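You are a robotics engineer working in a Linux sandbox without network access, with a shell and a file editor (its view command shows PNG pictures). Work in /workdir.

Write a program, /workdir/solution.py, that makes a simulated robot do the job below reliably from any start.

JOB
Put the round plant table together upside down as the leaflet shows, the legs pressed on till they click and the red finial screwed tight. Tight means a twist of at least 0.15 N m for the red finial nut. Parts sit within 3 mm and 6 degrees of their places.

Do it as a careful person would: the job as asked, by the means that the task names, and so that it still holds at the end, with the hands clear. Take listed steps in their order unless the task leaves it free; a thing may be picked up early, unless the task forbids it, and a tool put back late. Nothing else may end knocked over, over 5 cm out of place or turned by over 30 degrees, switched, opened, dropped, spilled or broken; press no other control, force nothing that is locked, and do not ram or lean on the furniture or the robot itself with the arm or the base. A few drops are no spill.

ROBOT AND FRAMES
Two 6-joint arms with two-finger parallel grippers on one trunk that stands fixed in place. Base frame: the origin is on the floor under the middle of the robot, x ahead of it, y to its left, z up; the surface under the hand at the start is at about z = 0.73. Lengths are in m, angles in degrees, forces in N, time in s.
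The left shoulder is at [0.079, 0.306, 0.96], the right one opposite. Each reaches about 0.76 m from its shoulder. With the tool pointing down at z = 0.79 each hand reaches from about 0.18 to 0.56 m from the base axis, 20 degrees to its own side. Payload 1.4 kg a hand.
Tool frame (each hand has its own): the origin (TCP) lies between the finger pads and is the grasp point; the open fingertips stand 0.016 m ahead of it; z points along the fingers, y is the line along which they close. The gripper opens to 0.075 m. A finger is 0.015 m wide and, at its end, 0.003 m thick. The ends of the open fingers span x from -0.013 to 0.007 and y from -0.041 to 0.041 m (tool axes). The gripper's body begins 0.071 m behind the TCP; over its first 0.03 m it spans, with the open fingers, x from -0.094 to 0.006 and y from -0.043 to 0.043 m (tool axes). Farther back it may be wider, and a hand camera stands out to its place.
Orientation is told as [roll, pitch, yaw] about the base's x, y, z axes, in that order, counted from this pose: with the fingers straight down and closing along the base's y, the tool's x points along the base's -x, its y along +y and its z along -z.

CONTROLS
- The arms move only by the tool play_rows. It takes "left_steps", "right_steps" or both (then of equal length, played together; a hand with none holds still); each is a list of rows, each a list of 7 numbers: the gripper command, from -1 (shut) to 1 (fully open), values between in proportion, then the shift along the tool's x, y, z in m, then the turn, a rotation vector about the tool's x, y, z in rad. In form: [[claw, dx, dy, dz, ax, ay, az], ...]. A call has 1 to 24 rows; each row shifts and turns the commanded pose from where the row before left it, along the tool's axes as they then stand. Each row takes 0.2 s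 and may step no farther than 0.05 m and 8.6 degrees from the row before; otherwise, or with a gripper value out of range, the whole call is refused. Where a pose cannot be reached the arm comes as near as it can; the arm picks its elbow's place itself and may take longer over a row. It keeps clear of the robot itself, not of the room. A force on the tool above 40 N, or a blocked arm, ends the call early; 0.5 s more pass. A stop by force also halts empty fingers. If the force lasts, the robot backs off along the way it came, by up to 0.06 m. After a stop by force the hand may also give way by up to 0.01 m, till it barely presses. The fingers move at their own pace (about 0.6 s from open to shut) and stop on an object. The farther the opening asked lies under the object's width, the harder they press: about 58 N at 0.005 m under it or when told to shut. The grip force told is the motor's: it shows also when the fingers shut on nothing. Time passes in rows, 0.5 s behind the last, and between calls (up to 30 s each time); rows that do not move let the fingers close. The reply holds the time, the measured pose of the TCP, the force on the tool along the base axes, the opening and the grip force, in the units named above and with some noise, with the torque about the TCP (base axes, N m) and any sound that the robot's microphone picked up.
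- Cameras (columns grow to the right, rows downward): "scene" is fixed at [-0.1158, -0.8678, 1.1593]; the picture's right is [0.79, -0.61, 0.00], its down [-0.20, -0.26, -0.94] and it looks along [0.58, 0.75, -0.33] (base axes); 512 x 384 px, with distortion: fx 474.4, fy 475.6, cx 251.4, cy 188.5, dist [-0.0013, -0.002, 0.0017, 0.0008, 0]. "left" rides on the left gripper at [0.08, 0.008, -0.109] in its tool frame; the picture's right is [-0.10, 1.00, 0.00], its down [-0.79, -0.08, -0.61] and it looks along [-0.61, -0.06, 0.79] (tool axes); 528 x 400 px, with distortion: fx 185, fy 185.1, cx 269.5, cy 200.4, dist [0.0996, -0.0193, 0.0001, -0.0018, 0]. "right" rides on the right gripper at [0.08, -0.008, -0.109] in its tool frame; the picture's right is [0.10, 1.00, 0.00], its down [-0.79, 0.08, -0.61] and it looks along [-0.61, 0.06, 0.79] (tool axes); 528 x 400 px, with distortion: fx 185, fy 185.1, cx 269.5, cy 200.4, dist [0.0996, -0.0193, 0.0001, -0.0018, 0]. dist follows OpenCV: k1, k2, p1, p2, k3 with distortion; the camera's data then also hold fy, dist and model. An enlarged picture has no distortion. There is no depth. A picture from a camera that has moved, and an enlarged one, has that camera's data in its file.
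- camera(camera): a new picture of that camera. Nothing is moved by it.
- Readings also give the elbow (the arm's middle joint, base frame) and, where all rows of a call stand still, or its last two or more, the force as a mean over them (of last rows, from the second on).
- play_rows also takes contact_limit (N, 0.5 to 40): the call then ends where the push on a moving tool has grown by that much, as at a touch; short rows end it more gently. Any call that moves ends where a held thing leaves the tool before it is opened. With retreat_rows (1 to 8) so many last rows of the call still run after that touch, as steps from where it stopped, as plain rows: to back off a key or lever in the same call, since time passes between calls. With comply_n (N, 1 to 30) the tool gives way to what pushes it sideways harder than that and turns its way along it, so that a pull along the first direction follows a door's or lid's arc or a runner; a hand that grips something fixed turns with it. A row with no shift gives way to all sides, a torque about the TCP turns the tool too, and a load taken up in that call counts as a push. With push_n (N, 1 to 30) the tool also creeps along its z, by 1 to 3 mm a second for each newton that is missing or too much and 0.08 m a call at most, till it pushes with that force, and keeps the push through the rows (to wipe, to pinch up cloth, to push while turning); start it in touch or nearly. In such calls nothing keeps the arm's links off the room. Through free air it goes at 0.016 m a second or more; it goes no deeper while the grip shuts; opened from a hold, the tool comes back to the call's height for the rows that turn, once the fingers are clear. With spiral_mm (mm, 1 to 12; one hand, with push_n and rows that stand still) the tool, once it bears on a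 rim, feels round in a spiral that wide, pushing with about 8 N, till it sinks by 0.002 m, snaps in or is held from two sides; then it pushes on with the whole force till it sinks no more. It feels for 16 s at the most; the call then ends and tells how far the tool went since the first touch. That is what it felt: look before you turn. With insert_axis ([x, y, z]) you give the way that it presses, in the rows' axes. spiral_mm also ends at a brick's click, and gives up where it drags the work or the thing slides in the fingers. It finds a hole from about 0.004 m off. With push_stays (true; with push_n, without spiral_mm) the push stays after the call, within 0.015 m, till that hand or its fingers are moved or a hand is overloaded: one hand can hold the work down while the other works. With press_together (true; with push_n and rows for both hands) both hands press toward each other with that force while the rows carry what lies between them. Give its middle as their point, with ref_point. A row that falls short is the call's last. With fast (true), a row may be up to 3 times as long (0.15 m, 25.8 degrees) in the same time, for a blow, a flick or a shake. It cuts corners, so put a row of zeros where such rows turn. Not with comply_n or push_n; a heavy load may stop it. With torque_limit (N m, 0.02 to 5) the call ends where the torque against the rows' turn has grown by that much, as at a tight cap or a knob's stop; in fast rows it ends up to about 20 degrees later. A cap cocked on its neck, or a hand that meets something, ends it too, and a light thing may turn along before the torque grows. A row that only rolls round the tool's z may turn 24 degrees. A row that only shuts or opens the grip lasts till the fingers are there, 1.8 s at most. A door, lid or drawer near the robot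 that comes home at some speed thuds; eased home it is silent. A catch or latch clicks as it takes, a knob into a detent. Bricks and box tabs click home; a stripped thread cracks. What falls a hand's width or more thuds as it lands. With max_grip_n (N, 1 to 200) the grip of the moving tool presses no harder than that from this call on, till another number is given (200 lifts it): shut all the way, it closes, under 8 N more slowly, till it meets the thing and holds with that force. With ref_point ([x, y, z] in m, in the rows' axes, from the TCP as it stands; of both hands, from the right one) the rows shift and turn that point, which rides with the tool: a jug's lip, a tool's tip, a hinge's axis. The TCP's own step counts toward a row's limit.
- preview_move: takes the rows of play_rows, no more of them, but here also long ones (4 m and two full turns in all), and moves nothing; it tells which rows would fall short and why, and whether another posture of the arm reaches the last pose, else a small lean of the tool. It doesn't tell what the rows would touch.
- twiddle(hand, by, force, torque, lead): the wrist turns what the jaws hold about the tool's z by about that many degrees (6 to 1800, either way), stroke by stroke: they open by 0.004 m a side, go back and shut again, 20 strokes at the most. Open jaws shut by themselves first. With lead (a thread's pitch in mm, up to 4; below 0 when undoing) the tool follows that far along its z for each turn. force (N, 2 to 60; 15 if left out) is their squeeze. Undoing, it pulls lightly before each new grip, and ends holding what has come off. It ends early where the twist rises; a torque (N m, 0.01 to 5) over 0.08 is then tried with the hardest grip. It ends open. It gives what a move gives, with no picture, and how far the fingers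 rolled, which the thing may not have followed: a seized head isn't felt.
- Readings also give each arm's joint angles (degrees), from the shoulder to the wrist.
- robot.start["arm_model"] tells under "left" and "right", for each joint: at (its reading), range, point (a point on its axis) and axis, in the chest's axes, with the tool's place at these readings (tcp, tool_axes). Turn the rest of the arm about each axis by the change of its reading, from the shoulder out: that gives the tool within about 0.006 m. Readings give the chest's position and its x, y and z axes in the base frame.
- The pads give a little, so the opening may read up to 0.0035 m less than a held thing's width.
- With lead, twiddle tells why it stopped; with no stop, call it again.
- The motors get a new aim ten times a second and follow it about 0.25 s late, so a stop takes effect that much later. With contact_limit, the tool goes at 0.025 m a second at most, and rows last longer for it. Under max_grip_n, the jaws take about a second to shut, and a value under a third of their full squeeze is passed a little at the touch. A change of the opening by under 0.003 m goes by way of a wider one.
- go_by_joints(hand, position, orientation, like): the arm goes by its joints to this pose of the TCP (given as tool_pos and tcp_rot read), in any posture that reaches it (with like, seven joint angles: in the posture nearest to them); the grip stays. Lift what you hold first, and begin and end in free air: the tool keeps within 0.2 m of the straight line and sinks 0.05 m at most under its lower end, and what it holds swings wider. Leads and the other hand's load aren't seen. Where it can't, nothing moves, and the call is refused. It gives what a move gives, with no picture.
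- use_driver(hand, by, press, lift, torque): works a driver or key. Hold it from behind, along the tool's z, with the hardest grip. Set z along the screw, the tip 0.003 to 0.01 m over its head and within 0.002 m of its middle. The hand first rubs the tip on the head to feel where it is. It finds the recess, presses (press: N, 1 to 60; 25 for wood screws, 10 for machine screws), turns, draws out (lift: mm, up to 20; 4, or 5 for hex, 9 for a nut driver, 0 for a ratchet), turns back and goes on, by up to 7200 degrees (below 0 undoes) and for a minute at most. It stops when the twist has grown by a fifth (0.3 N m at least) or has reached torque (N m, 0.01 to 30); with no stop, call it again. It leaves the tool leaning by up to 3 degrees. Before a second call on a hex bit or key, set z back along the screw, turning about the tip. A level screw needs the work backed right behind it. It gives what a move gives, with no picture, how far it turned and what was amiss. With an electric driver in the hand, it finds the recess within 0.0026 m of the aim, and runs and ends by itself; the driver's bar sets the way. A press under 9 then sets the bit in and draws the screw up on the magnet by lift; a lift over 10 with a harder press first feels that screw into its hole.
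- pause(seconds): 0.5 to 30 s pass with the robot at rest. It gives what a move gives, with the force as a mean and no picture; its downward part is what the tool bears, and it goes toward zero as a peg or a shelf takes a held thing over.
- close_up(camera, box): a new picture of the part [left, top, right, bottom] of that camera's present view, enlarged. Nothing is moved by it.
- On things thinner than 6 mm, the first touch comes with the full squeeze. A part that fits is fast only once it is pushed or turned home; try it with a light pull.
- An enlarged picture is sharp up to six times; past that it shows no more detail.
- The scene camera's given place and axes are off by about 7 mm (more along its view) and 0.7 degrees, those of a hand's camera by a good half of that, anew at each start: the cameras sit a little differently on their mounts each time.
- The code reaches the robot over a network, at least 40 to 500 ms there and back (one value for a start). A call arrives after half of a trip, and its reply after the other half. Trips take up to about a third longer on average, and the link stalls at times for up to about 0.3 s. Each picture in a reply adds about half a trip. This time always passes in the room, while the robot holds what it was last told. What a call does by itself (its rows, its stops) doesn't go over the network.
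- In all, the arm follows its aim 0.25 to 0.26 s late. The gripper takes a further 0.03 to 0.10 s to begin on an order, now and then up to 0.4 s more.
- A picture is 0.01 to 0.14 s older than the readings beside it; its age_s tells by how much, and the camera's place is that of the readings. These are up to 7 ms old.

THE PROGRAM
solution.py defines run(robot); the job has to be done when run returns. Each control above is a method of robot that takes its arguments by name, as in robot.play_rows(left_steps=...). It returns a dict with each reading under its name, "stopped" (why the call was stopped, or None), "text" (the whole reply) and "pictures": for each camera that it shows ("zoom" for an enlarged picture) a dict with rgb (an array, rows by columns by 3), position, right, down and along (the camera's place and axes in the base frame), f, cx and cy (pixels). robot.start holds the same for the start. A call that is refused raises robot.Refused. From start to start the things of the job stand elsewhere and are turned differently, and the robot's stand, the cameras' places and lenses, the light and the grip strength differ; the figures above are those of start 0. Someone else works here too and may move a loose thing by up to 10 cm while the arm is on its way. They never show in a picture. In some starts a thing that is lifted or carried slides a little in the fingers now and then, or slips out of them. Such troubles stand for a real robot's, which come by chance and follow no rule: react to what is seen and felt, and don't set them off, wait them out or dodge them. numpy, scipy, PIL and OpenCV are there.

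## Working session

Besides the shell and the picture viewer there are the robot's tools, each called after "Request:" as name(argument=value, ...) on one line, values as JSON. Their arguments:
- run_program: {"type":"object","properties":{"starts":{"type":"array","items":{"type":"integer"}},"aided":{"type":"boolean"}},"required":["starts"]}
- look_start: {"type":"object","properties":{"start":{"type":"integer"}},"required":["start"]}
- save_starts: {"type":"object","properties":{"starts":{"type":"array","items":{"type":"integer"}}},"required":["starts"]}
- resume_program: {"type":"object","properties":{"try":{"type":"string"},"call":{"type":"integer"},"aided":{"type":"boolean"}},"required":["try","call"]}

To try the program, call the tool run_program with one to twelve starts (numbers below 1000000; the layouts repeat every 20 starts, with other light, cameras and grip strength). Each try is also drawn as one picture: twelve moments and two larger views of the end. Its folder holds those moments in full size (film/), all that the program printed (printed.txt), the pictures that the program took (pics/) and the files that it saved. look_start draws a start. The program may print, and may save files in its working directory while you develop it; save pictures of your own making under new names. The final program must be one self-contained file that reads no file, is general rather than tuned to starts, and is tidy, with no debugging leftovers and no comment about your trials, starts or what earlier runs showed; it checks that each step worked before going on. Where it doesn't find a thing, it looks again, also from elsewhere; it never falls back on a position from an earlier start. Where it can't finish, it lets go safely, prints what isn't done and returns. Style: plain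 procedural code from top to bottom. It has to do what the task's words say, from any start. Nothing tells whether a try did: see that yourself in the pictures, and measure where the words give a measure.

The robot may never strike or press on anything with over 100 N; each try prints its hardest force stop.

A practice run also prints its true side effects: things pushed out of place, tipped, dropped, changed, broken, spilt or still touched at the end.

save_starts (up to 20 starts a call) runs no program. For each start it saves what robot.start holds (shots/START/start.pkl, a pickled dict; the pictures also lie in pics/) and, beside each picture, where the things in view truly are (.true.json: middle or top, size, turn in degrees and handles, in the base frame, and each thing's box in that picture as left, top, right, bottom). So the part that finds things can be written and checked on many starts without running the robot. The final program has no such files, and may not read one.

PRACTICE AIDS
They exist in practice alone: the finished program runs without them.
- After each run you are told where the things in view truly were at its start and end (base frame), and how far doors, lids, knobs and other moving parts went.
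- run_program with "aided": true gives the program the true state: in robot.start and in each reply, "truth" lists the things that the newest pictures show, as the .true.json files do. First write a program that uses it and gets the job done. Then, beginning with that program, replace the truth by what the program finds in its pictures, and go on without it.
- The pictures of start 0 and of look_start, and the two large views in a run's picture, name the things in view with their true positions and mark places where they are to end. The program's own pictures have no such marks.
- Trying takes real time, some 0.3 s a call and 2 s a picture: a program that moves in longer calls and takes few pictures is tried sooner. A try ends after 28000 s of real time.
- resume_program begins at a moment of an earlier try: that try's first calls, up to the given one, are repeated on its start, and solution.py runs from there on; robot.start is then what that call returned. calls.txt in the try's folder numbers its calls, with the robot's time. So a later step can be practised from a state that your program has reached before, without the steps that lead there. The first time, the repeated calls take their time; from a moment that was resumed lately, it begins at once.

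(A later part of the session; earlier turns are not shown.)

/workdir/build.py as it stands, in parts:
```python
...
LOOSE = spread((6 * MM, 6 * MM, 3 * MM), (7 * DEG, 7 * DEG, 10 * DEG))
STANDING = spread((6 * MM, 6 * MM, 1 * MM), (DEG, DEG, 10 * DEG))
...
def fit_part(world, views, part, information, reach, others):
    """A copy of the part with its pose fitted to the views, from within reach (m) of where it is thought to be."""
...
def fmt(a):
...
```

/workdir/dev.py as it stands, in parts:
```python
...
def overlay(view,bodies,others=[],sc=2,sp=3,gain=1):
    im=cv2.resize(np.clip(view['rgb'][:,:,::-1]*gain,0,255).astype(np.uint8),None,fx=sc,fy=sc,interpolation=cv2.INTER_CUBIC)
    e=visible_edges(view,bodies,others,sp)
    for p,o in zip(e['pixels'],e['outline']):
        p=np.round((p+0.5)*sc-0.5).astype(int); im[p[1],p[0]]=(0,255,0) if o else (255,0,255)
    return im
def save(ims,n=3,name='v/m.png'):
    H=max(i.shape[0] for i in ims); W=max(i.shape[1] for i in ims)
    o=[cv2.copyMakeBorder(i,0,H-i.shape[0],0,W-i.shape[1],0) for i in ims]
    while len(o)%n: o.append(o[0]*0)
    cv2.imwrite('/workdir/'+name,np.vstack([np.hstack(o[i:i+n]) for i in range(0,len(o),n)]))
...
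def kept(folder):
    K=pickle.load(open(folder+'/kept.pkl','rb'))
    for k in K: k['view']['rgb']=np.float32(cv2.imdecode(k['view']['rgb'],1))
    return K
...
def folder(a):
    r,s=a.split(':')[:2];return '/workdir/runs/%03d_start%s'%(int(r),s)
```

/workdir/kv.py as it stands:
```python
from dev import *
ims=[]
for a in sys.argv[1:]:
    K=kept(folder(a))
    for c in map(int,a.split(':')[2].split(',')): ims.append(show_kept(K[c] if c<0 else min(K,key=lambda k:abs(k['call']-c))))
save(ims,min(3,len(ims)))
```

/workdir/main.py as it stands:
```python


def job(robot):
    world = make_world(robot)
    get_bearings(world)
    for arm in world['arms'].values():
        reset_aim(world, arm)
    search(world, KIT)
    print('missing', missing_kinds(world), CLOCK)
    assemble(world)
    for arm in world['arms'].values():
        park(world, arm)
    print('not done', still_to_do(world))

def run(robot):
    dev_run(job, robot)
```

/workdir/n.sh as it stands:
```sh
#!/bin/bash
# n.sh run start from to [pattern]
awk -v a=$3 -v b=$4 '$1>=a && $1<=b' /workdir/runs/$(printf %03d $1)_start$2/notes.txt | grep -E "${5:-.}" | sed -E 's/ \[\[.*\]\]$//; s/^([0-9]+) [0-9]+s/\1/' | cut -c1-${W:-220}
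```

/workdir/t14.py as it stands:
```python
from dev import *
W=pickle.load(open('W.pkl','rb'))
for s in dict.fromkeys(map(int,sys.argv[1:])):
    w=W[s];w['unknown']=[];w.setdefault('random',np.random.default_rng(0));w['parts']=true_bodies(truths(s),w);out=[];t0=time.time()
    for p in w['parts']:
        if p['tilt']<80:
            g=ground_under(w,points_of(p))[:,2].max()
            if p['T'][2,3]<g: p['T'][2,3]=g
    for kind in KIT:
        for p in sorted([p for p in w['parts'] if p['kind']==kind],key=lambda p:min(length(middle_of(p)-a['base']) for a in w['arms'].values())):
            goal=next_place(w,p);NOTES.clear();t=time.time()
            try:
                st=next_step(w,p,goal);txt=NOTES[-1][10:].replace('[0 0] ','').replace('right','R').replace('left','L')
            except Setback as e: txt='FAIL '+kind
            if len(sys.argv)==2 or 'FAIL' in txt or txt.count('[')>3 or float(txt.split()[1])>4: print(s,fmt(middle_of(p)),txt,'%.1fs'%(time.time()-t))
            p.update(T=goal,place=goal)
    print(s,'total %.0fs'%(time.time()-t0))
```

```bash
cd /workdir && export OMP_NUM_THREADS=1 && python3 kv.py 17:24:49,55,138,141,227,63; W=170 ./n.sh 17 24 0 50 "find rail|examine|closed|SETB"; cat /tmp/plan.txt | grep -v total | cut -c1-150 | awk '!a[$2 $3]++'
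```

```text
4 find rail <547.6 -335.2 737.7 yaw 87.0 tilt 1.2> True 0.924 30.5 0.814 0 1 0
4 find rail <424.5 -482.0 737.9 yaw 114.1 tilt 0.6> True 0.922 47 0.812 0 1 0
4 find rail <223.9 -235.5 733.6 yaw 22.1 tilt 2.4> True 0.897 31.4 0.852 0 0.791 0
4 find rail <486.1 -248.7 739.4 yaw 17.0 tilt 0.8> True 0.924 41.6 0.757 0 1 0
8 examine rail <223.9 -235.5 733.6 yaw 22.1 tilt 2.4> -> <222.8 -236.7 732.7 yaw 17.8 tilt 2.6> True 0.889 115 0.84 0 1 0 [0.704]
11 closed 12.3 59.9 [-1.6 -1.0 0.2|-0.31 0.29 -0.18]
30 examine rail <424.5 -482.0 737.9 yaw 114.1 tilt 0.6> -> <423.1 -478.5 744.0 yaw 113.4 tilt 5.0> True 0.878 112 0.954 0 1 0 [0.678]
33 examine rail <423.1 -478.5 744.0 yaw 113.4 tilt 5.0> -> <419.4 -471.2 752.4 yaw 113.5 tilt 3.6> True 0.834 108 0.873 0 1 0 [0.563]
36 examine rail <419.4 -471.2 752.4 yaw 113.5 tilt 3.6> -> <417.7 -469.6 757.5 yaw 114.1 tilt 5.6> True 0.744 87.1 0.727 0 1 0 [0.565]
39 examine rail <417.7 -469.6 757.5 yaw 114.1 tilt 5.6> -> <417.5 -470.1 760.7 yaw 114.3 tilt 7.3> True 0.823 103 0.785 0 1 0 [0.589]
43 closed 0 43 [-0.1 3.1 1.4|0.80 -0.07 0.28]
46 SETBACK the fingers missed the rail
49 examine rail <486.1 -248.7 739.4 yaw 17.0 tilt 0.8> -> <480.1 -250.2 748.1 yaw 17.1 tilt 6.6> True 0.804 134 0.951 0 1 0 [0.697]
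0 (441.3 -359.8 754.0) FAIL rail 5.3s
0 (546.6 -319.4 754.0) FAIL rail 5.3s
0 (576.0 -419.6 754.0) FAIL rail 5.3s
0 (577.6 -480.6 754.0) FAIL rail 5.3s
0 (492.0 263.0 816.1) FAIL leg 4.1s
0 (491.6 201.0 816.1) FAIL leg 4.1s
0 (491.3 139.0 816.1) FAIL leg 4.0s
0 (490.9 77.0 816.1) FAIL leg 3.9s
0 (368.3 -356.3 755.5) FAIL lower 2.9s
0 (303.3 -355.9 753.0) FAIL upper 2.7s
0 (261.0 263.3 748.0) FAIL nut 3.9s
0 (243.4 -15.6 748.8) FAIL foot 4.2s
0 (424.5 178.4 749.0) FAIL foot 4.1s
0 (462.6 359.1 740.0) FAIL foot 4.1s
0 (595.7 213.3 740.0) FAIL foot 4.3s
1 (207.0 -329.8 745.0) FAIL rail 5.3s
1 (346.2 -310.9 754.0) FAIL rail 5.4s
1 (411.8 -233.5 754.0) FAIL rail 5.2s
1 (541.4 -521.6 745.0) FAIL rail 5.2s
1 (490.0 262.9 816.1) FAIL leg 4.0s
1 (489.4 200.9 816.1) FAIL leg 4.0s
1 (488.9 138.9 816.1) FAIL leg 3.9s
1 (488.4 76.9 816.1) FAIL leg 4.1s
1 (391.4 -402.3 751.5) FAIL lower 4.3s
1 (569.5 -278.8 736.0) FAIL upper 2.8s
1 (330.0 270.2 748.0) FAIL nut 7.0s
1 (239.8 127.0 740.0) FAIL foot 6.0s
1 (308.8 119.4 749.0) FAIL foot 5.0s
1 (196.8 0.3 740.0) FAIL foot 4.7s
1 (592.9 259.0 740.0) FAIL foot 4.8s
2 (256.6 -185.6 754.0) FAIL rail 5.5s
2 (398.3 -404.5 754.0) FAIL rail 6.8s
2 (453.9 -351.1 754.0) FAIL rail 10.4s
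2 (418.2 -528.4 736.0) FAIL rail 7.0s
2 (487.3 268.1 816.1) FAIL leg 4.3s
2 (487.7 206.1 816.1) FAIL leg 4.4s
2 (488.2 144.1 816.1) FAIL leg 4.2s
2 (488.6 82.2 816.1) FAIL leg 4.0s
2 (481.2 -259.9 751.5) FAIL lower 3.2s
2 (307.6 -316.2 745.0) FAIL upper 3.2s
2 (564.8 57.7 748.0) FAIL nut 4.2s
2 (293.5 375.7 740.0) FAIL foot 4.1s
2 (213.0 -104.9 740.0) FAIL foot 4.3s
2 (569.1 292.8 740.0) FAIL foot 4.2s
2 (567.4 112.7 743.0) FAIL foot 4.6s
3 (362.3 -245.8 754.0) FAIL rail 5.9s
3 (527.2 -515.4 736.0) FAIL rail 5.6s
3 (578.3 -244.6 745.0) FAIL rail 6.1s
3 (574.6 -424.6 736.0) FAIL rail 7.0s
3 (491.3 265.7 816.1) FAIL leg 7.0s
3 (491.0 203.7 816.1) FAIL leg 4.8s
3 (490.8 141.7 816.1) FAIL leg 5.4s
3 (490.6 79.7 816.1) FAIL leg 6.4s
3 (205.2 -261.2 739.0) FAIL lower 5.2s
3 (351.7 -394.7 746.0) FAIL upper 4.0s
3 (353.7 369.3 739.0) FAIL nut 4.4s
3 (313.5 77.4 749.0) FAIL foot 4.7s
3 (444.0 203.9 749.0) FAIL foot 4.4s
3 (536.9 161.5 749.0) FAIL foot 5.8s
3 (565.1 217.4 748.8) FAIL foot 4.2s
4 (220.3 -240.0 754.0) FAIL rail 6.9s
4 (427.9 -481.5 754.0) FAIL rail 5.4s
4 (486.4 -247.4 754.0) FAIL rail 5.8s
4 (548.6 -333.2 754.0) FAIL rail 5.5s
4 (489.1 264.6 816.1) FAIL leg 5.0s
4 (489.2 202.6 816.1) FAIL leg 4.5s
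4 (489.4 140.6 816.1) FAIL leg 4.0s
4 (489.6 78.6 816.1) FAIL leg 4.3s
4 (370.6 -355.7 755.5) FAIL lower 3.6s
4 (309.6 -341.8 753.0) FAIL upper 2.8s
4 (232.8 -25.0 739.0) FAIL nut 4.0s
4 (257.1 249.1 749.0) FAIL foot 4.8s
4 (345.4 132.3 749.0) FAIL foot 4.3s
4 (496.9 334.6 740.0) FAIL foot 5.0s
4 (581.3 174.8 740.0) FAIL foot 5.6s
5 (320.9 -322.5 736.0) FAIL rail 5.9s
5 (521.1 -268.8 754.0) FAIL rail 6.4s
5 (632.0 -476.3 754.0) FAIL rail 5.4s
5 (687.0 -330.5 736.0) FAIL rail 5.2s
5 (586.8 265.2 816.1) FAIL leg 4.2s
5 (587.6 203.2 816.1) FAIL leg 7.9s
5 (588.5 141.2 816.1) FAIL leg 4.4s
5 (589.3 79.2 816.1) FAIL leg 3.8s
5 (475.3 -356.4 755.5) FAIL lower 2.8s
5 (410.4 -357.3 753.0) FAIL upper 2.8s
5 (317.2 88.4 739.0) FAIL nut 4.6s
5 (463.6 351.5 740.0) FAIL foot 4.6s
5 (448.4 149.3 749.0) FAIL foot 4.4s
5 (527.8 116.3 749.0) FAIL foot 4.4s
5 (673.2 19.3 740.0) FAIL foot 5.1s
7 (215.7 214.8 754.0) FAIL rail 5.7s
7 (453.6 202.5 754.0) FAIL rail 5.7s
7 (438.3 -41.4 754.0) FAIL rail 5.0s
7 (680.5 3.3 745.0) FAIL rail 5.3s
7 (487.5 534.3 816.1) FAIL leg 3.2s
7 (487.8 596.3 816.1) FAIL leg 3.4s
7 (488.1 658.3 816.1) FAIL leg 3.5s
7 (488.5 720.3 816.1) FAIL leg 3.9s
7 (365.1 101.0 755.5) FAIL lower 3.0s
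7 (300.1 101.4 753.0) FAIL upper 3.1s
7 (275.0 626.5 748.0) FAIL nut 3.6s
7 (219.7 394.8 740.0) FAIL foot 3.8s
7 (213.2 488.9 740.0) FAIL foot 4.5s
7 (568.5 368.9 740.0) FAIL foot 3.8s
7 (570.5 535.9 740.0) FAIL foot 3.8s
8 (344.1 -401.3 754.0) FAIL rail 5.8s
8 (554.9 -323.2 754.0) FAIL rail 5.4s
8 (578.4 -357.9 754.0) FAIL rail 5.2s
8 (573.3 -487.0 754.0) FAIL rail 5.4s
8 (485.2 272.8 816.1) FAIL leg 4.0s
8 (486.1 210.8 816.1) FAIL leg 4.1s
8 (487.0 148.8 816.1) FAIL leg 3.9s
8 (487.9 86.8 816.1) FAIL leg 3.8s
8 (374.3 -348.9 755.5) FAIL lower 2.9s
8 (309.3 -349.8 753.0) FAIL upper 2.6s
8 (595.8 230.4 739.0) FAIL nut 3.7s
8 (255.7 166.5 749.0) FAIL foot 4.0s
8 (360.9 293.0 749.0) FAIL foot 4.1s
8 (354.4 397.9 740.0) FAIL foot 4.5s
8 (332.0 78.6 749.0) FAIL foot 4.0s
9 (266.5 92.3 754.0) FAIL rail 4.9s
9 (458.5 100.3 754.0) FAIL rail 4.8s
9 (429.5 -41.7 754.0) FAIL rail 4.7s
9 (546.5 152.3 754.0) FAIL rail 4.9s
9 (490.4 526.3 816.1) FAIL leg 3.7s
9 (490.4 588.3 816.1) FAIL leg 3.5s
9 (490.3 650.3 816.1) FAIL leg 3.3s
9 (490.3 712.3 816.1) FAIL leg 3.2s
9 (219.5 151.3 739.0) FAIL lower 2.6s
9 (567.5 -10.7 746.0) FAIL upper 2.5s
9 (216.4 577.3 739.0) FAIL nut 3.6s
9 (316.4 552.3 749.0) FAIL foot 3.4s
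9 (280.4 624.3 749.0) FAIL foot 3.4s
9 (433.4 614.3 749.0) FAIL foot 3.4s
9 (578.4 510.3 740.0) FAIL foot 3.5s
12 (337.3 -358.5 745.0) FAIL rail 5.1s
12 (490.2 -319.1 754.0) FAIL rail 4.9s
12 (525.6 -464.0 754.0) FAIL rail 4.5s
12 (721.3 -379.5 745.0) FAIL rail 4.6s
12 (588.6 266.2 816.1) FAIL leg 4.0s
12 (588.8 204.2 816.1) FAIL leg 3.5s
12 (588.9 142.2 816.1) FAIL leg 3.5s
12 (589.1 80.2 816.1) FAIL leg 3.5s
12 (384.0 -243.4 748.0) FAIL lower 2.6s
12 (397.3 -380.4 753.0) FAIL upper 2.9s
12 (484.3 365.9 739.0) FAIL nut 3.5s
12 (418.7 227.7 749.0) FAIL foot 3.5s
12 (428.5 324.7 743.0) FAIL foot 3.4s
12 (487.7 244.9 749.0) FAIL foot 3.4s
12 (671.8 180.4 740.0) FAIL foot 3.4s
13 (216.2 -344.4 754.0) FAIL rail 4.7s
13 (452.2 -296.4 754.0) FAIL rail 4.8s
13 (582.2 -215.4 745.0) FAIL rail 5.1s
13 (590.2 -428.4 754.0) FAIL rail 5.6s
13 (492.1 263.6 816.1) FAIL leg 4.3s
13 (492.1 201.6 816.1) FAIL leg 4.1s
13 (492.1 139.6 816.1) FAIL leg 3.7s
13 (492.1 77.6 816.1) FAIL leg 3.7s
13 (392.2 -377.4 752.5) FAIL lower 3.2s
13 (317.2 -342.4 753.0) FAIL upper 3.2s
13 (277.1 129.6 749.0) FAIL foot 3.8s
13 (414.2 -248.4 749.0) FAIL foot 4.2s
13 (550.1 159.6 749.0) FAIL foot 4.0s
13 (574.1 105.6 740.0) FAIL foot 4.0s
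14 (248.9 -342.7 754.0) FAIL rail 4.9s
14 (580.1 -494.1 736.0) FAIL rail 4.9s
14 (586.1 -107.0 736.0) FAIL rail 5.3s
14 (580.0 22.0 736.0) FAIL rail 4.8s
14 (485.1 265.2 816.1) FAIL leg 4.3s
14 (485.6 203.2 816.1) FAIL leg 3.6s
14 (486.1 141.2 816.1) FAIL leg 3.3s
14 (486.6 79.2 816.1) FAIL leg 4.1s
14 (347.9 -337.9 752.5) FAIL lower 2.5s
14 (218.0 -102.9 736.0) FAIL upper 2.4s
14 (273.9 280.5 748.0) FAIL nut 3.7s
14 (348.6 197.1 749.0) FAIL foot 3.7s
14 (289.5 89.6 749.0) FAIL foot 3.5s
14 (373.4 94.3 749.0) FAIL foot 3.4s
14 (475.2 376.1 740.0) FAIL foot 3.3s
15 (268.4 -347.2 754.0) FAIL rail 4.5s
15 (552.0 -264.0 754.0) FAIL rail 4.6s
15 (577.5 -381.9 754.0) FAIL rail 4.7s
15 (591.9 -478.9 736.0) FAIL rail 4.6s
15 (488.9 262.7 816.1) FAIL leg 3.5s
15 (489.2 200.7 816.1) FAIL leg 3.5s
15 (489.4 138.7 816.1) FAIL leg 3.4s
15 (489.7 76.7 816.1) FAIL leg 3.3s
15 (387.4 -361.7 753.5) FAIL lower 2.6s
15 (306.4 -358.0 753.0) FAIL upper 2.4s
15 (566.0 230.0 748.0) FAIL nut 3.3s
15 (278.2 201.9 749.0) FAIL foot 3.5s
15 (350.6 336.2 740.0) FAIL foot 3.5s
15 (420.6 334.4 740.0) FAIL foot 3.5s
15 (605.3 178.2 740.0) FAIL foot 3.5s
16 (471.9 -372.9 754.0) FAIL rail 4.8s
16 (479.0 -276.9 754.0) FAIL rail 4.8s
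16 (577.9 -379.0 754.0) FAIL rail 4.9s
16 (583.7 -481.0 745.0) FAIL rail 5.0s
16 (490.8 264.1 816.1) FAIL leg 3.7s
16 (490.7 202.1 816.1) FAIL leg 3.8s
16 (490.6 140.1 816.1) FAIL leg 3.7s
16 (490.5 78.1 816.1) FAIL leg 3.7s
16 (375.8 -410.7 755.5) FAIL lower 2.8s
16 (304.9 -355.6 753.0) FAIL upper 2.7s
16 (202.1 -235.5 739.0) FAIL nut 3.6s
16 (312.8 260.4 749.0) FAIL foot 3.7s
16 (304.6 127.4 749.0) FAIL foot 3.6s
16 (263.5 73.4 749.0) FAIL foot 3.5s
16 (443.8 254.2 749.0) FAIL foot 3.4s
17 (227.7 246.4 754.0) FAIL rail 4.4s
17 (283.7 174.4 754.0) FAIL rail 4.6s
17 (454.7 239.4 754.0) FAIL rail 4.5s
17 (567.7 108.3 745.0) FAIL rail 4.5s
17 (525.8 556.4 816.1) FAIL leg 3.3s
17 (538.8 617.4 816.1) FAIL leg 3.3s
17 (551.8 678.3 816.1) FAIL leg 3.2s
17 (564.8 738.3 816.1) FAIL leg 3.1s
17 (326.7 183.4 755.5) FAIL lower 2.6s
17 (254.7 171.4 753.0) FAIL upper 2.5s
17 (632.8 759.3 748.0) FAIL nut 3.5s
17 (244.7 364.4 749.0) FAIL foot 3.6s
17 (230.8 482.4 740.0) FAIL foot 3.4s
17 (301.8 630.4 749.0) FAIL foot 3.4s
17 (354.8 585.4 749.0) FAIL foot 3.4s
19 (207.4 -318.6 745.0) FAIL rail 4.8s
19 (425.8 -402.5 754.0) FAIL rail 4.6s
19 (576.5 -339.8 736.0) FAIL rail 4.7s
19 (662.8 -392.3 745.0) FAIL rail 4.7s
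19 (487.4 264.8 816.1) FAIL leg 3.6s
19 (487.8 202.8 816.1) FAIL leg 3.7s
19 (488.1 140.8 816.1) FAIL leg 3.8s
19 (488.4 78.8 816.1) FAIL leg 3.7s
19 (450.1 -255.4 748.0) FAIL lower 2.6s
19 (305.6 -356.1 753.0) FAIL upper 2.5s
19 (200.4 67.3 739.0) FAIL nut 3.5s
19 (334.6 237.0 749.0) FAIL foot 3.5s
19 (358.4 72.1 749.0) FAIL foot 3.5s
19 (432.1 135.5 749.0) FAIL foot 3.9s
19 (566.2 311.2 740.0) FAIL foot 3.8s
```

View /workdir/v/m.png

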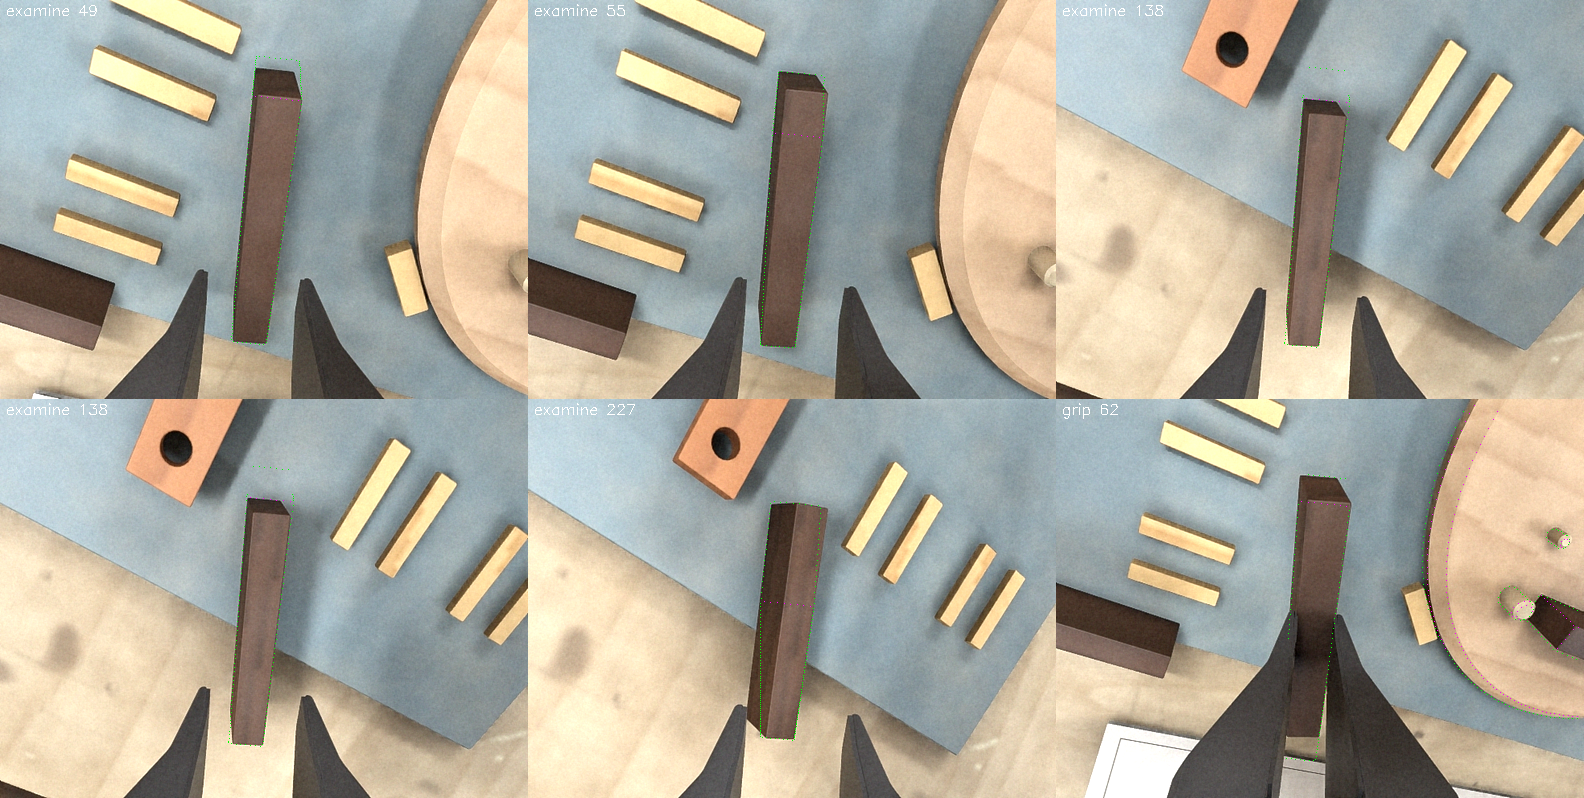

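```bash
cd /workdir && export OMP_NUM_THREADS=1 && sed -i "s/goal=next_place(w,p);/pl=next_place(w,p);goal=w['top']['T']@pl;/; s/place=goal/place=pl/" t14.py && cat > t23.py <<'E'
from dev import *
import dev
k=[k for k in kept(folder(sys.argv[1])) if k['call']==int(sys.argv[2])][0]
S=k['scenery'];part=k['part'];S=[b for b in S if not (b.get('kind')==part['kind'] and np.allclose(b['T'],part['T']))]
w=dict(gains=k['gains'],board=S[0],top=S[1],fixtures=S[2:4],random=np.random.default_rng(0));dev.scenery=lambda w:S
ims=[overlay(k['view'],[part,S[0]],k['view']['hands'],sc=2,sp=4,gain=1.3)[:700,300:800]]
for info,r in ((LOOSE,0.005),(STANDING,0.005),(LOOSE,0.002)):
    f=fit_part(w,[k['view']],part,info,r,S);print(fmt(f['T']),f['share'],f['merit'])
    ims.append(overlay(k['view'],[f],k['view']['hands'],sc=2,sp=4,gain=1.3)[:700,300:800])
save(ims,4)
E
python3 t23.py 17:24 49; W=150 ./n.sh 17 24 28 55 locate
```

```text
<480.1 -250.2 748.1 yaw 17.1 tilt 6.6> 0.8043839329497061 1.0895985527067904
<486.6 -248.2 738.2 yaw 16.3 tilt 0.2> 0.9249050988172772 1.2136012694741458
<478.1 -251.5 750.8 yaw 17.3 tilt 7.3> 0.7865073877555977 1.0484483764194747
29 locate right [-2.2 -1.9 -1.5|-0.13 0.11 0.00] 0.833 112 0.863
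32 locate right [-0.2 -0.0 0.0|0.00 0.02 -0.05] 0.852 113 0.369
35 locate right [-0.5 0.1 -0.4|0.06 0.09 0.03] 0.872 118 0.277
38 locate right [0.4 -0.3 -0.0|-0.02 -0.07 -0.07] 0.852 118 0.292
48 locate right [-0.2 0.5 -0.1|0.09 -0.06 -0.06] 0.883 377 0.338
51 locate right [0.4 0.3 -0.3|-0.00 -0.17 -0.03] 0.885 387 0.308
54 locate right [-1.0 -0.1 -0.5|-0.06 0.11 0.00] 0.882 399 0.208
```

View /workdir/v/m.png

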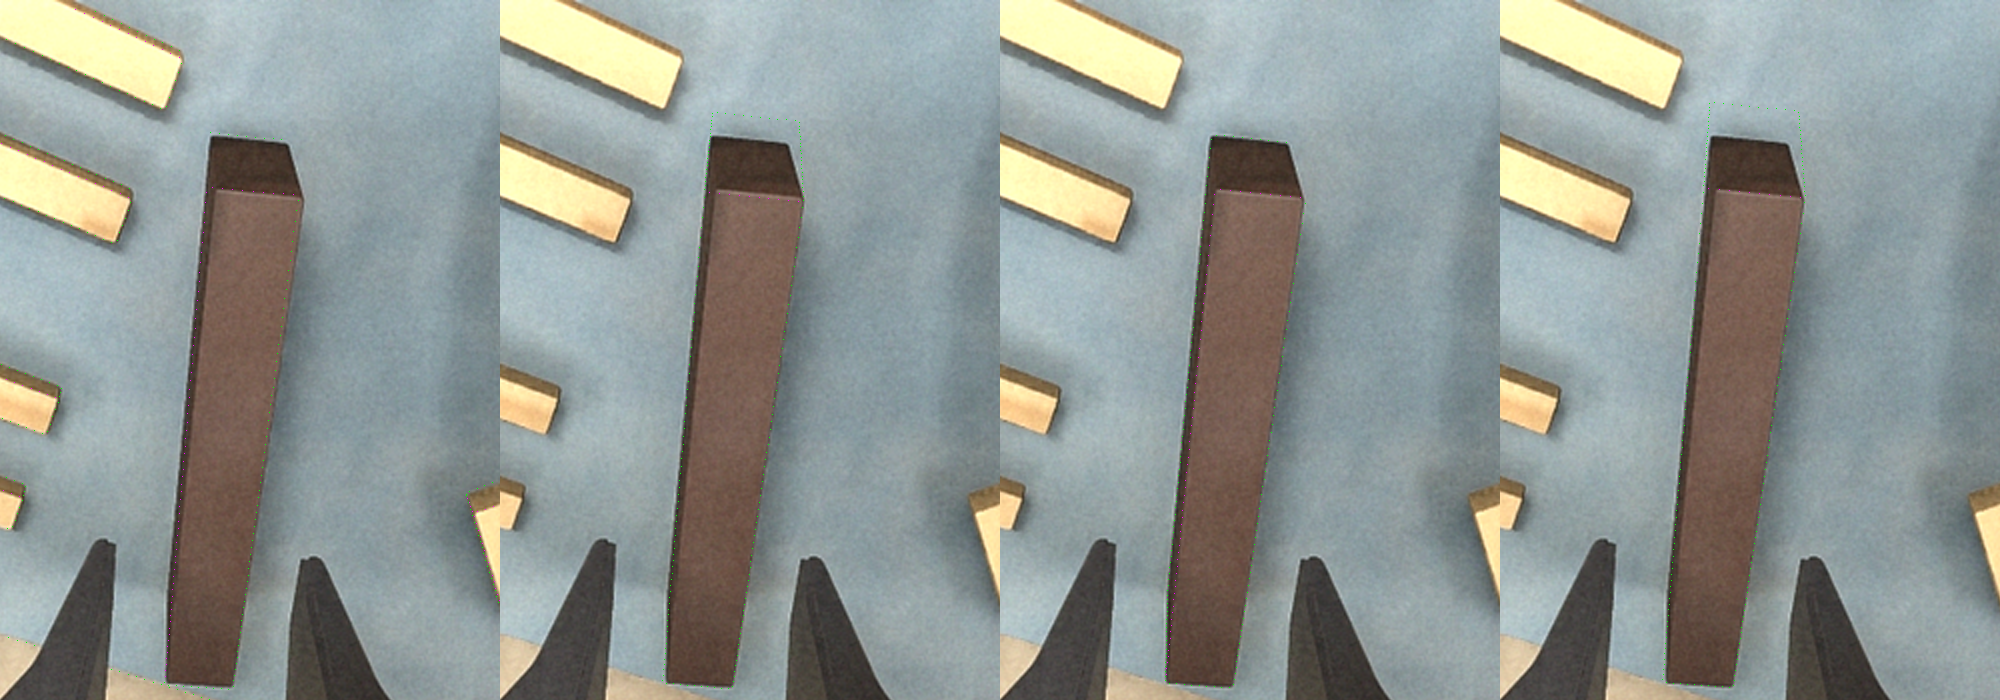

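```bash
cd /workdir && export OMP_NUM_THREADS=1; echo "--21"; W=210 ./n.sh 17 21 195 256 "=====|SETBACK|closed|examine|plan|find (low|upp)|TEXT" | grep -v snap | head -22; echo "--22";  W=150 ./n.sh 17 22 0 420 "SETBACK|nut play|===== nut|examine nut" | head -12; echo "--28"; W=150 ./n.sh 17 28 0 999 "final (nut|tight)|SETB"; for s in 20 27 32; do W=150 ./n.sh 17 $s 0 999 "final (nut|tight)|stroke"; done; echo "--34";  W=210 ./n.sh 17 34 0 88 "=====|SETBACK|closed|examine|plan|find rail|TEXT" | head -32
```

```text
--21
205 ===== lower <392.6 -401.2 742.8 yaw 90.7 tilt 19.1>
205 plan lower 2.34 9
209 examine lower <392.6 -401.2 742.8 yaw 90.7 tilt 19.1> -> <400.9 -390.8 745.6 yaw 90.8 tilt 16.1> False 0.382 56.9 0.407 0.0204 0.915 -2 [0.103]
209 SETBACK the lower is not where it was
212 find lower <402.0 -345.4 738.5 yaw 89.4 tilt 1.0> True 0.901 176 0.837 0 1 1.62
212 ===== lower <402.0 -345.4 738.5 yaw 89.4 tilt 1.0>
212 plan lower 2 2
216 examine lower <402.0 -345.4 738.5 yaw 89.4 tilt 1.0> -> <401.6 -345.8 738.8 yaw 89.4 tilt 0.3> True 0.9 210 0.912 0 1 3 [1.63]
220 closed 23 55.3 [-1.5 -0.0 -0.7|-0.00 0.25 -0.08]
222 plan lower 1 1
235 ===== upper <568.1 -282.7 733.6 yaw 92.6 tilt 0.6>
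235 plan upper 3 191
238 examine upper <568.1 -282.7 733.6 yaw 92.6 tilt 0.6> -> <573.3 -275.3 733.1 yaw 94.2 tilt 4.3> True 0.9 150 0.972 0 0.796 3 [1.57]
238 plan upper 3.11 197
241 examine upper <573.3 -275.3 733.1 yaw 94.2 tilt 4.3> -> <574.1 -276.1 730.4 yaw 94.1 tilt 1.3> True 0.839 166 0.951 0 0.984 4 [1.67]
248 closed 0 42.6 [0.8 2.9 6.2|1.06 -1.78 0.27]
251 SETBACK the fingers missed the upper
251 ===== upper <574.1 -276.1 730.4 yaw 94.1 tilt 1.3>
251 plan upper 2.41 13
255 examine upper <574.1 -276.1 730.4 yaw 94.1 tilt 1.3> -> <565.3 -272.7 728.2 yaw 89.6 tilt 4.0> True 0.907 194 0.949 0 1 4 [1.28]
255 SETBACK no grip leads the upper to its place
255 ===== upper <565.3 -272.7 728.2 yaw 89.6 tilt 4.0>
--22
311 ===== nut <564.9 57.3 732.6 yaw -0.2 tilt 7.6>
316 examine nut <564.9 57.3 732.6 yaw -0.2 tilt 7.6> -> <565.9 56.0 733.7 yaw -0.9 tilt 17.8> True 0.817 29.4 0.833 0 0.909 0 [0.864 1.07 1.01 1.03 1.
321 examine nut <565.9 56.0 733.7 yaw -0.1 tilt 17.8> -> <568.2 56.6 733.7 yaw 1.4 tilt 23.8> True 0.863 28.5 0.954 0 0.848 0 [1.01 1.17 1.13 1.05 1.0
324 examine nut <568.2 56.6 733.7 yaw 0.0 tilt 23.8> -> <567.3 56.9 734.0 yaw 0.8 tilt 24.8> True 0.895 28.6 0.935 0 0.848 0 [1.14 1.16 1.07 1.09 1.06
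347 final nut play (-5.9 -3.4 -1.6)
348 SETBACK out of the right arm's reach
348 ===== nut <567.3 56.9 734.0 yaw -0.0 tilt 24.8>
360 final nut play (-8.8 -3.6 -0.7)
373 final nut play (-9.1 -5.0 -0.5)
385 final nut play (-5.9 0.9 0.3)
399 final nut play (-8.2 -3.5 0.6)
412 final nut play (-5.2 -2.4 0.5)
--28
441 final nut play (3.1 -0.1 0.4)
547 final tight [0.227 0.115 0.0994 0.14 0.117 0.12 0.138 0.131 0.0855] 2.17e+03 (0.2 0.2 -0.2) 0.922
547 SETBACK the nut is not down and tight
560 final tight [0.385 0.53] 2.19e+03 (0.3 0.1 0.0) 0.92
291 final nut play (2.0 1.1 0.2)
296 stroke right 150 <-0.6 0.0 19.4 yaw 180.0 tilt 172.5>
396 final tight [0.256 0.279] 2.18e+03 (-0.0 -0.1 -0.3) 0.925
330 final nut play (3.3 0.4 0.3)
335 stroke left 180 <-2.0 0.0 19.5 yaw 180.0 tilt 180.0>
420 final tight [0.214 0.337] 2.02e+03 (-0.2 -0.2 -0.1) 0.922
318 final nut play (2.5 1.7 -0.6)
323 stroke right 105 <2.0 0.0 18.7 yaw 180.0 tilt 157.5>
456 final tight [0.333 0.436] 2.22e+03 (-0.0 -0.1 -0.1) 0.922
--34
4 find rail <573.3 -108.8 731.7 yaw 99.2 tilt 65.3> True 0.891 90 0.622 0 1 0
4 find rail <254.1 -340.3 737.4 yaw 127.9 tilt 15.1> True 0.896 43 0.875 0 1 0
4 find rail <573.1 -494.2 729.4 yaw 85.1 tilt 6.4> True 0.772 29.4 0.679 0 1 0
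4 find rail <561.3 19.9 739.5 yaw 76.3 tilt 75.9> True 0.885 59.3 0.449 0 0.977 0
8 ===== rail <254.1 -340.3 737.4 yaw 127.9 tilt 15.1>
8 plan rail 2.07 4
12 examine rail <254.1 -340.3 737.4 yaw 127.9 tilt 15.1> -> <253.5 -339.4 739.4 yaw 128.3 tilt 13.5> True 0.903 110 0.969 0.0138 1 0 [0.651]
16 closed 12.2 57.3 [-0.4 0.2 0.0|-0.04 0.09 -0.09]
18 plan rail 1.53 1
31 ===== rail <573.1 -494.2 729.4 yaw 85.1 tilt 6.4>
31 plan rail 2.07 2
34 examine rail <573.1 -494.2 729.4 yaw 85.1 tilt 6.4> -> <573.4 -496.0 727.6 yaw 81.4 tilt 12.3> False 0.521 60.9 0.875 0.359 1 0 [-0.503]
34 SETBACK the rail is not where it was
37 find rail <565.3 -491.9 736.6 yaw 82.3 tilt 88.7> True 0.875 108 0.9 0 1 0
37 ===== rail <565.3 -491.9 736.6 yaw 82.3 tilt 88.7>
37 plan rail 5.51 18
40 examine rail <565.3 -491.9 736.6 yaw 82.3 tilt 88.7> -> <565.3 -495.1 735.8 yaw 82.2 tilt 90.0> True 0.923 94.2 0.952 0 1 0 [1.21]
40 SETBACK out of the right arm's reach
40 ===== rail <573.3 -108.8 731.7 yaw 99.2 tilt 65.3>
40 SETBACK no grip leads the rail to its place
40 ===== rail <561.3 19.9 739.5 yaw 76.3 tilt 75.9>
40 plan rail 5.9 66
44 examine rail <561.3 19.9 739.5 yaw 76.3 tilt 75.9> -> <569.4 16.2 743.4 yaw 88.7 tilt 68.7> False 0.57 59.3 0.642 0.254 1 0 [0.182]
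44 SETBACK the rail is not where it was
47 find rail <572.7 44.3 744.3 yaw 80.6 tilt 97.4> True 0.664 17.3 0.767 0 1 0
47 ===== rail <572.7 44.3 744.3 yaw 80.6 tilt 97.4>
47 plan rail 5.75 41
52 examine rail <572.7 44.3 744.3 yaw 80.6 tilt 97.4> -> <575.5 40.7 740.9 yaw 77.0 tilt 90.7> False 0.676 78.4 0.00193 0.155 1 0 [0.314]
52 plan rail 5.16 10
55 examine rail <575.5 40.7 740.9 yaw 77.0 tilt 90.7> -> <576.0 56.0 735.2 yaw 77.1 tilt 83.0> False 0.562 87.7 -0.0376 0.137 1 0 [0.348]
55 SETBACK the rail is not where it was
58 find rail <556.7 12.8 747.8 yaw 93.6 tilt 96.2> True 0.713 90.6 0.119 0 1 0
```

```bash
cd /workdir; ls; wc -l src/*.py; cat mk.sh
```

```text
W.pkl
build.py
dev.py
e1.py
e2.py
e3.py
e4.py
e5.py
e6.py
e7.py
ed.py
grid.py
kin.py
kv.py
m1.py
m10.py
m11.py
m2.py
m3.py
m4.py
m5.py
m6.py
m7.py
m8.py
m9.py
main.py
mk.sh
mont.py
n.sh
pics
resume.txt
rs.sh
runs
shots
solution.py
src
src_013
start0
t1.py
t10.py
t11.py
t12.py
t13.py
t14.py
t15.py
t16.py
t17.py
t18.py
t19.py
t2.py
t20.py
t21.py
t22.py
t23.py
t3.py
t4.py
t5.py
t6.py
t7.py
t8.py
t9.py
tab.py
v
x13.pkl
   211 src/a_geom.py
   112 src/b_shapes.py
   154 src/c_vision.py
   389 src/d_arm.py
   167 src/e_look.py
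   248 src/f_find.py
   184 src/g_plan.py
   118 src/h_watch.py
   408 src/i_work.py
    56 src/y_dev.py
  2047 total
#!/bin/bash
# usage: mk.sh main.py
cat /workdir/src/[a-y]_*.py $1 > /workdir/solution.py
python3 -m pyflakes /workdir/solution.py 2>/dev/null | head; python3 -c "import ast;ast.parse(open('/workdir/solution.py').read())"
```

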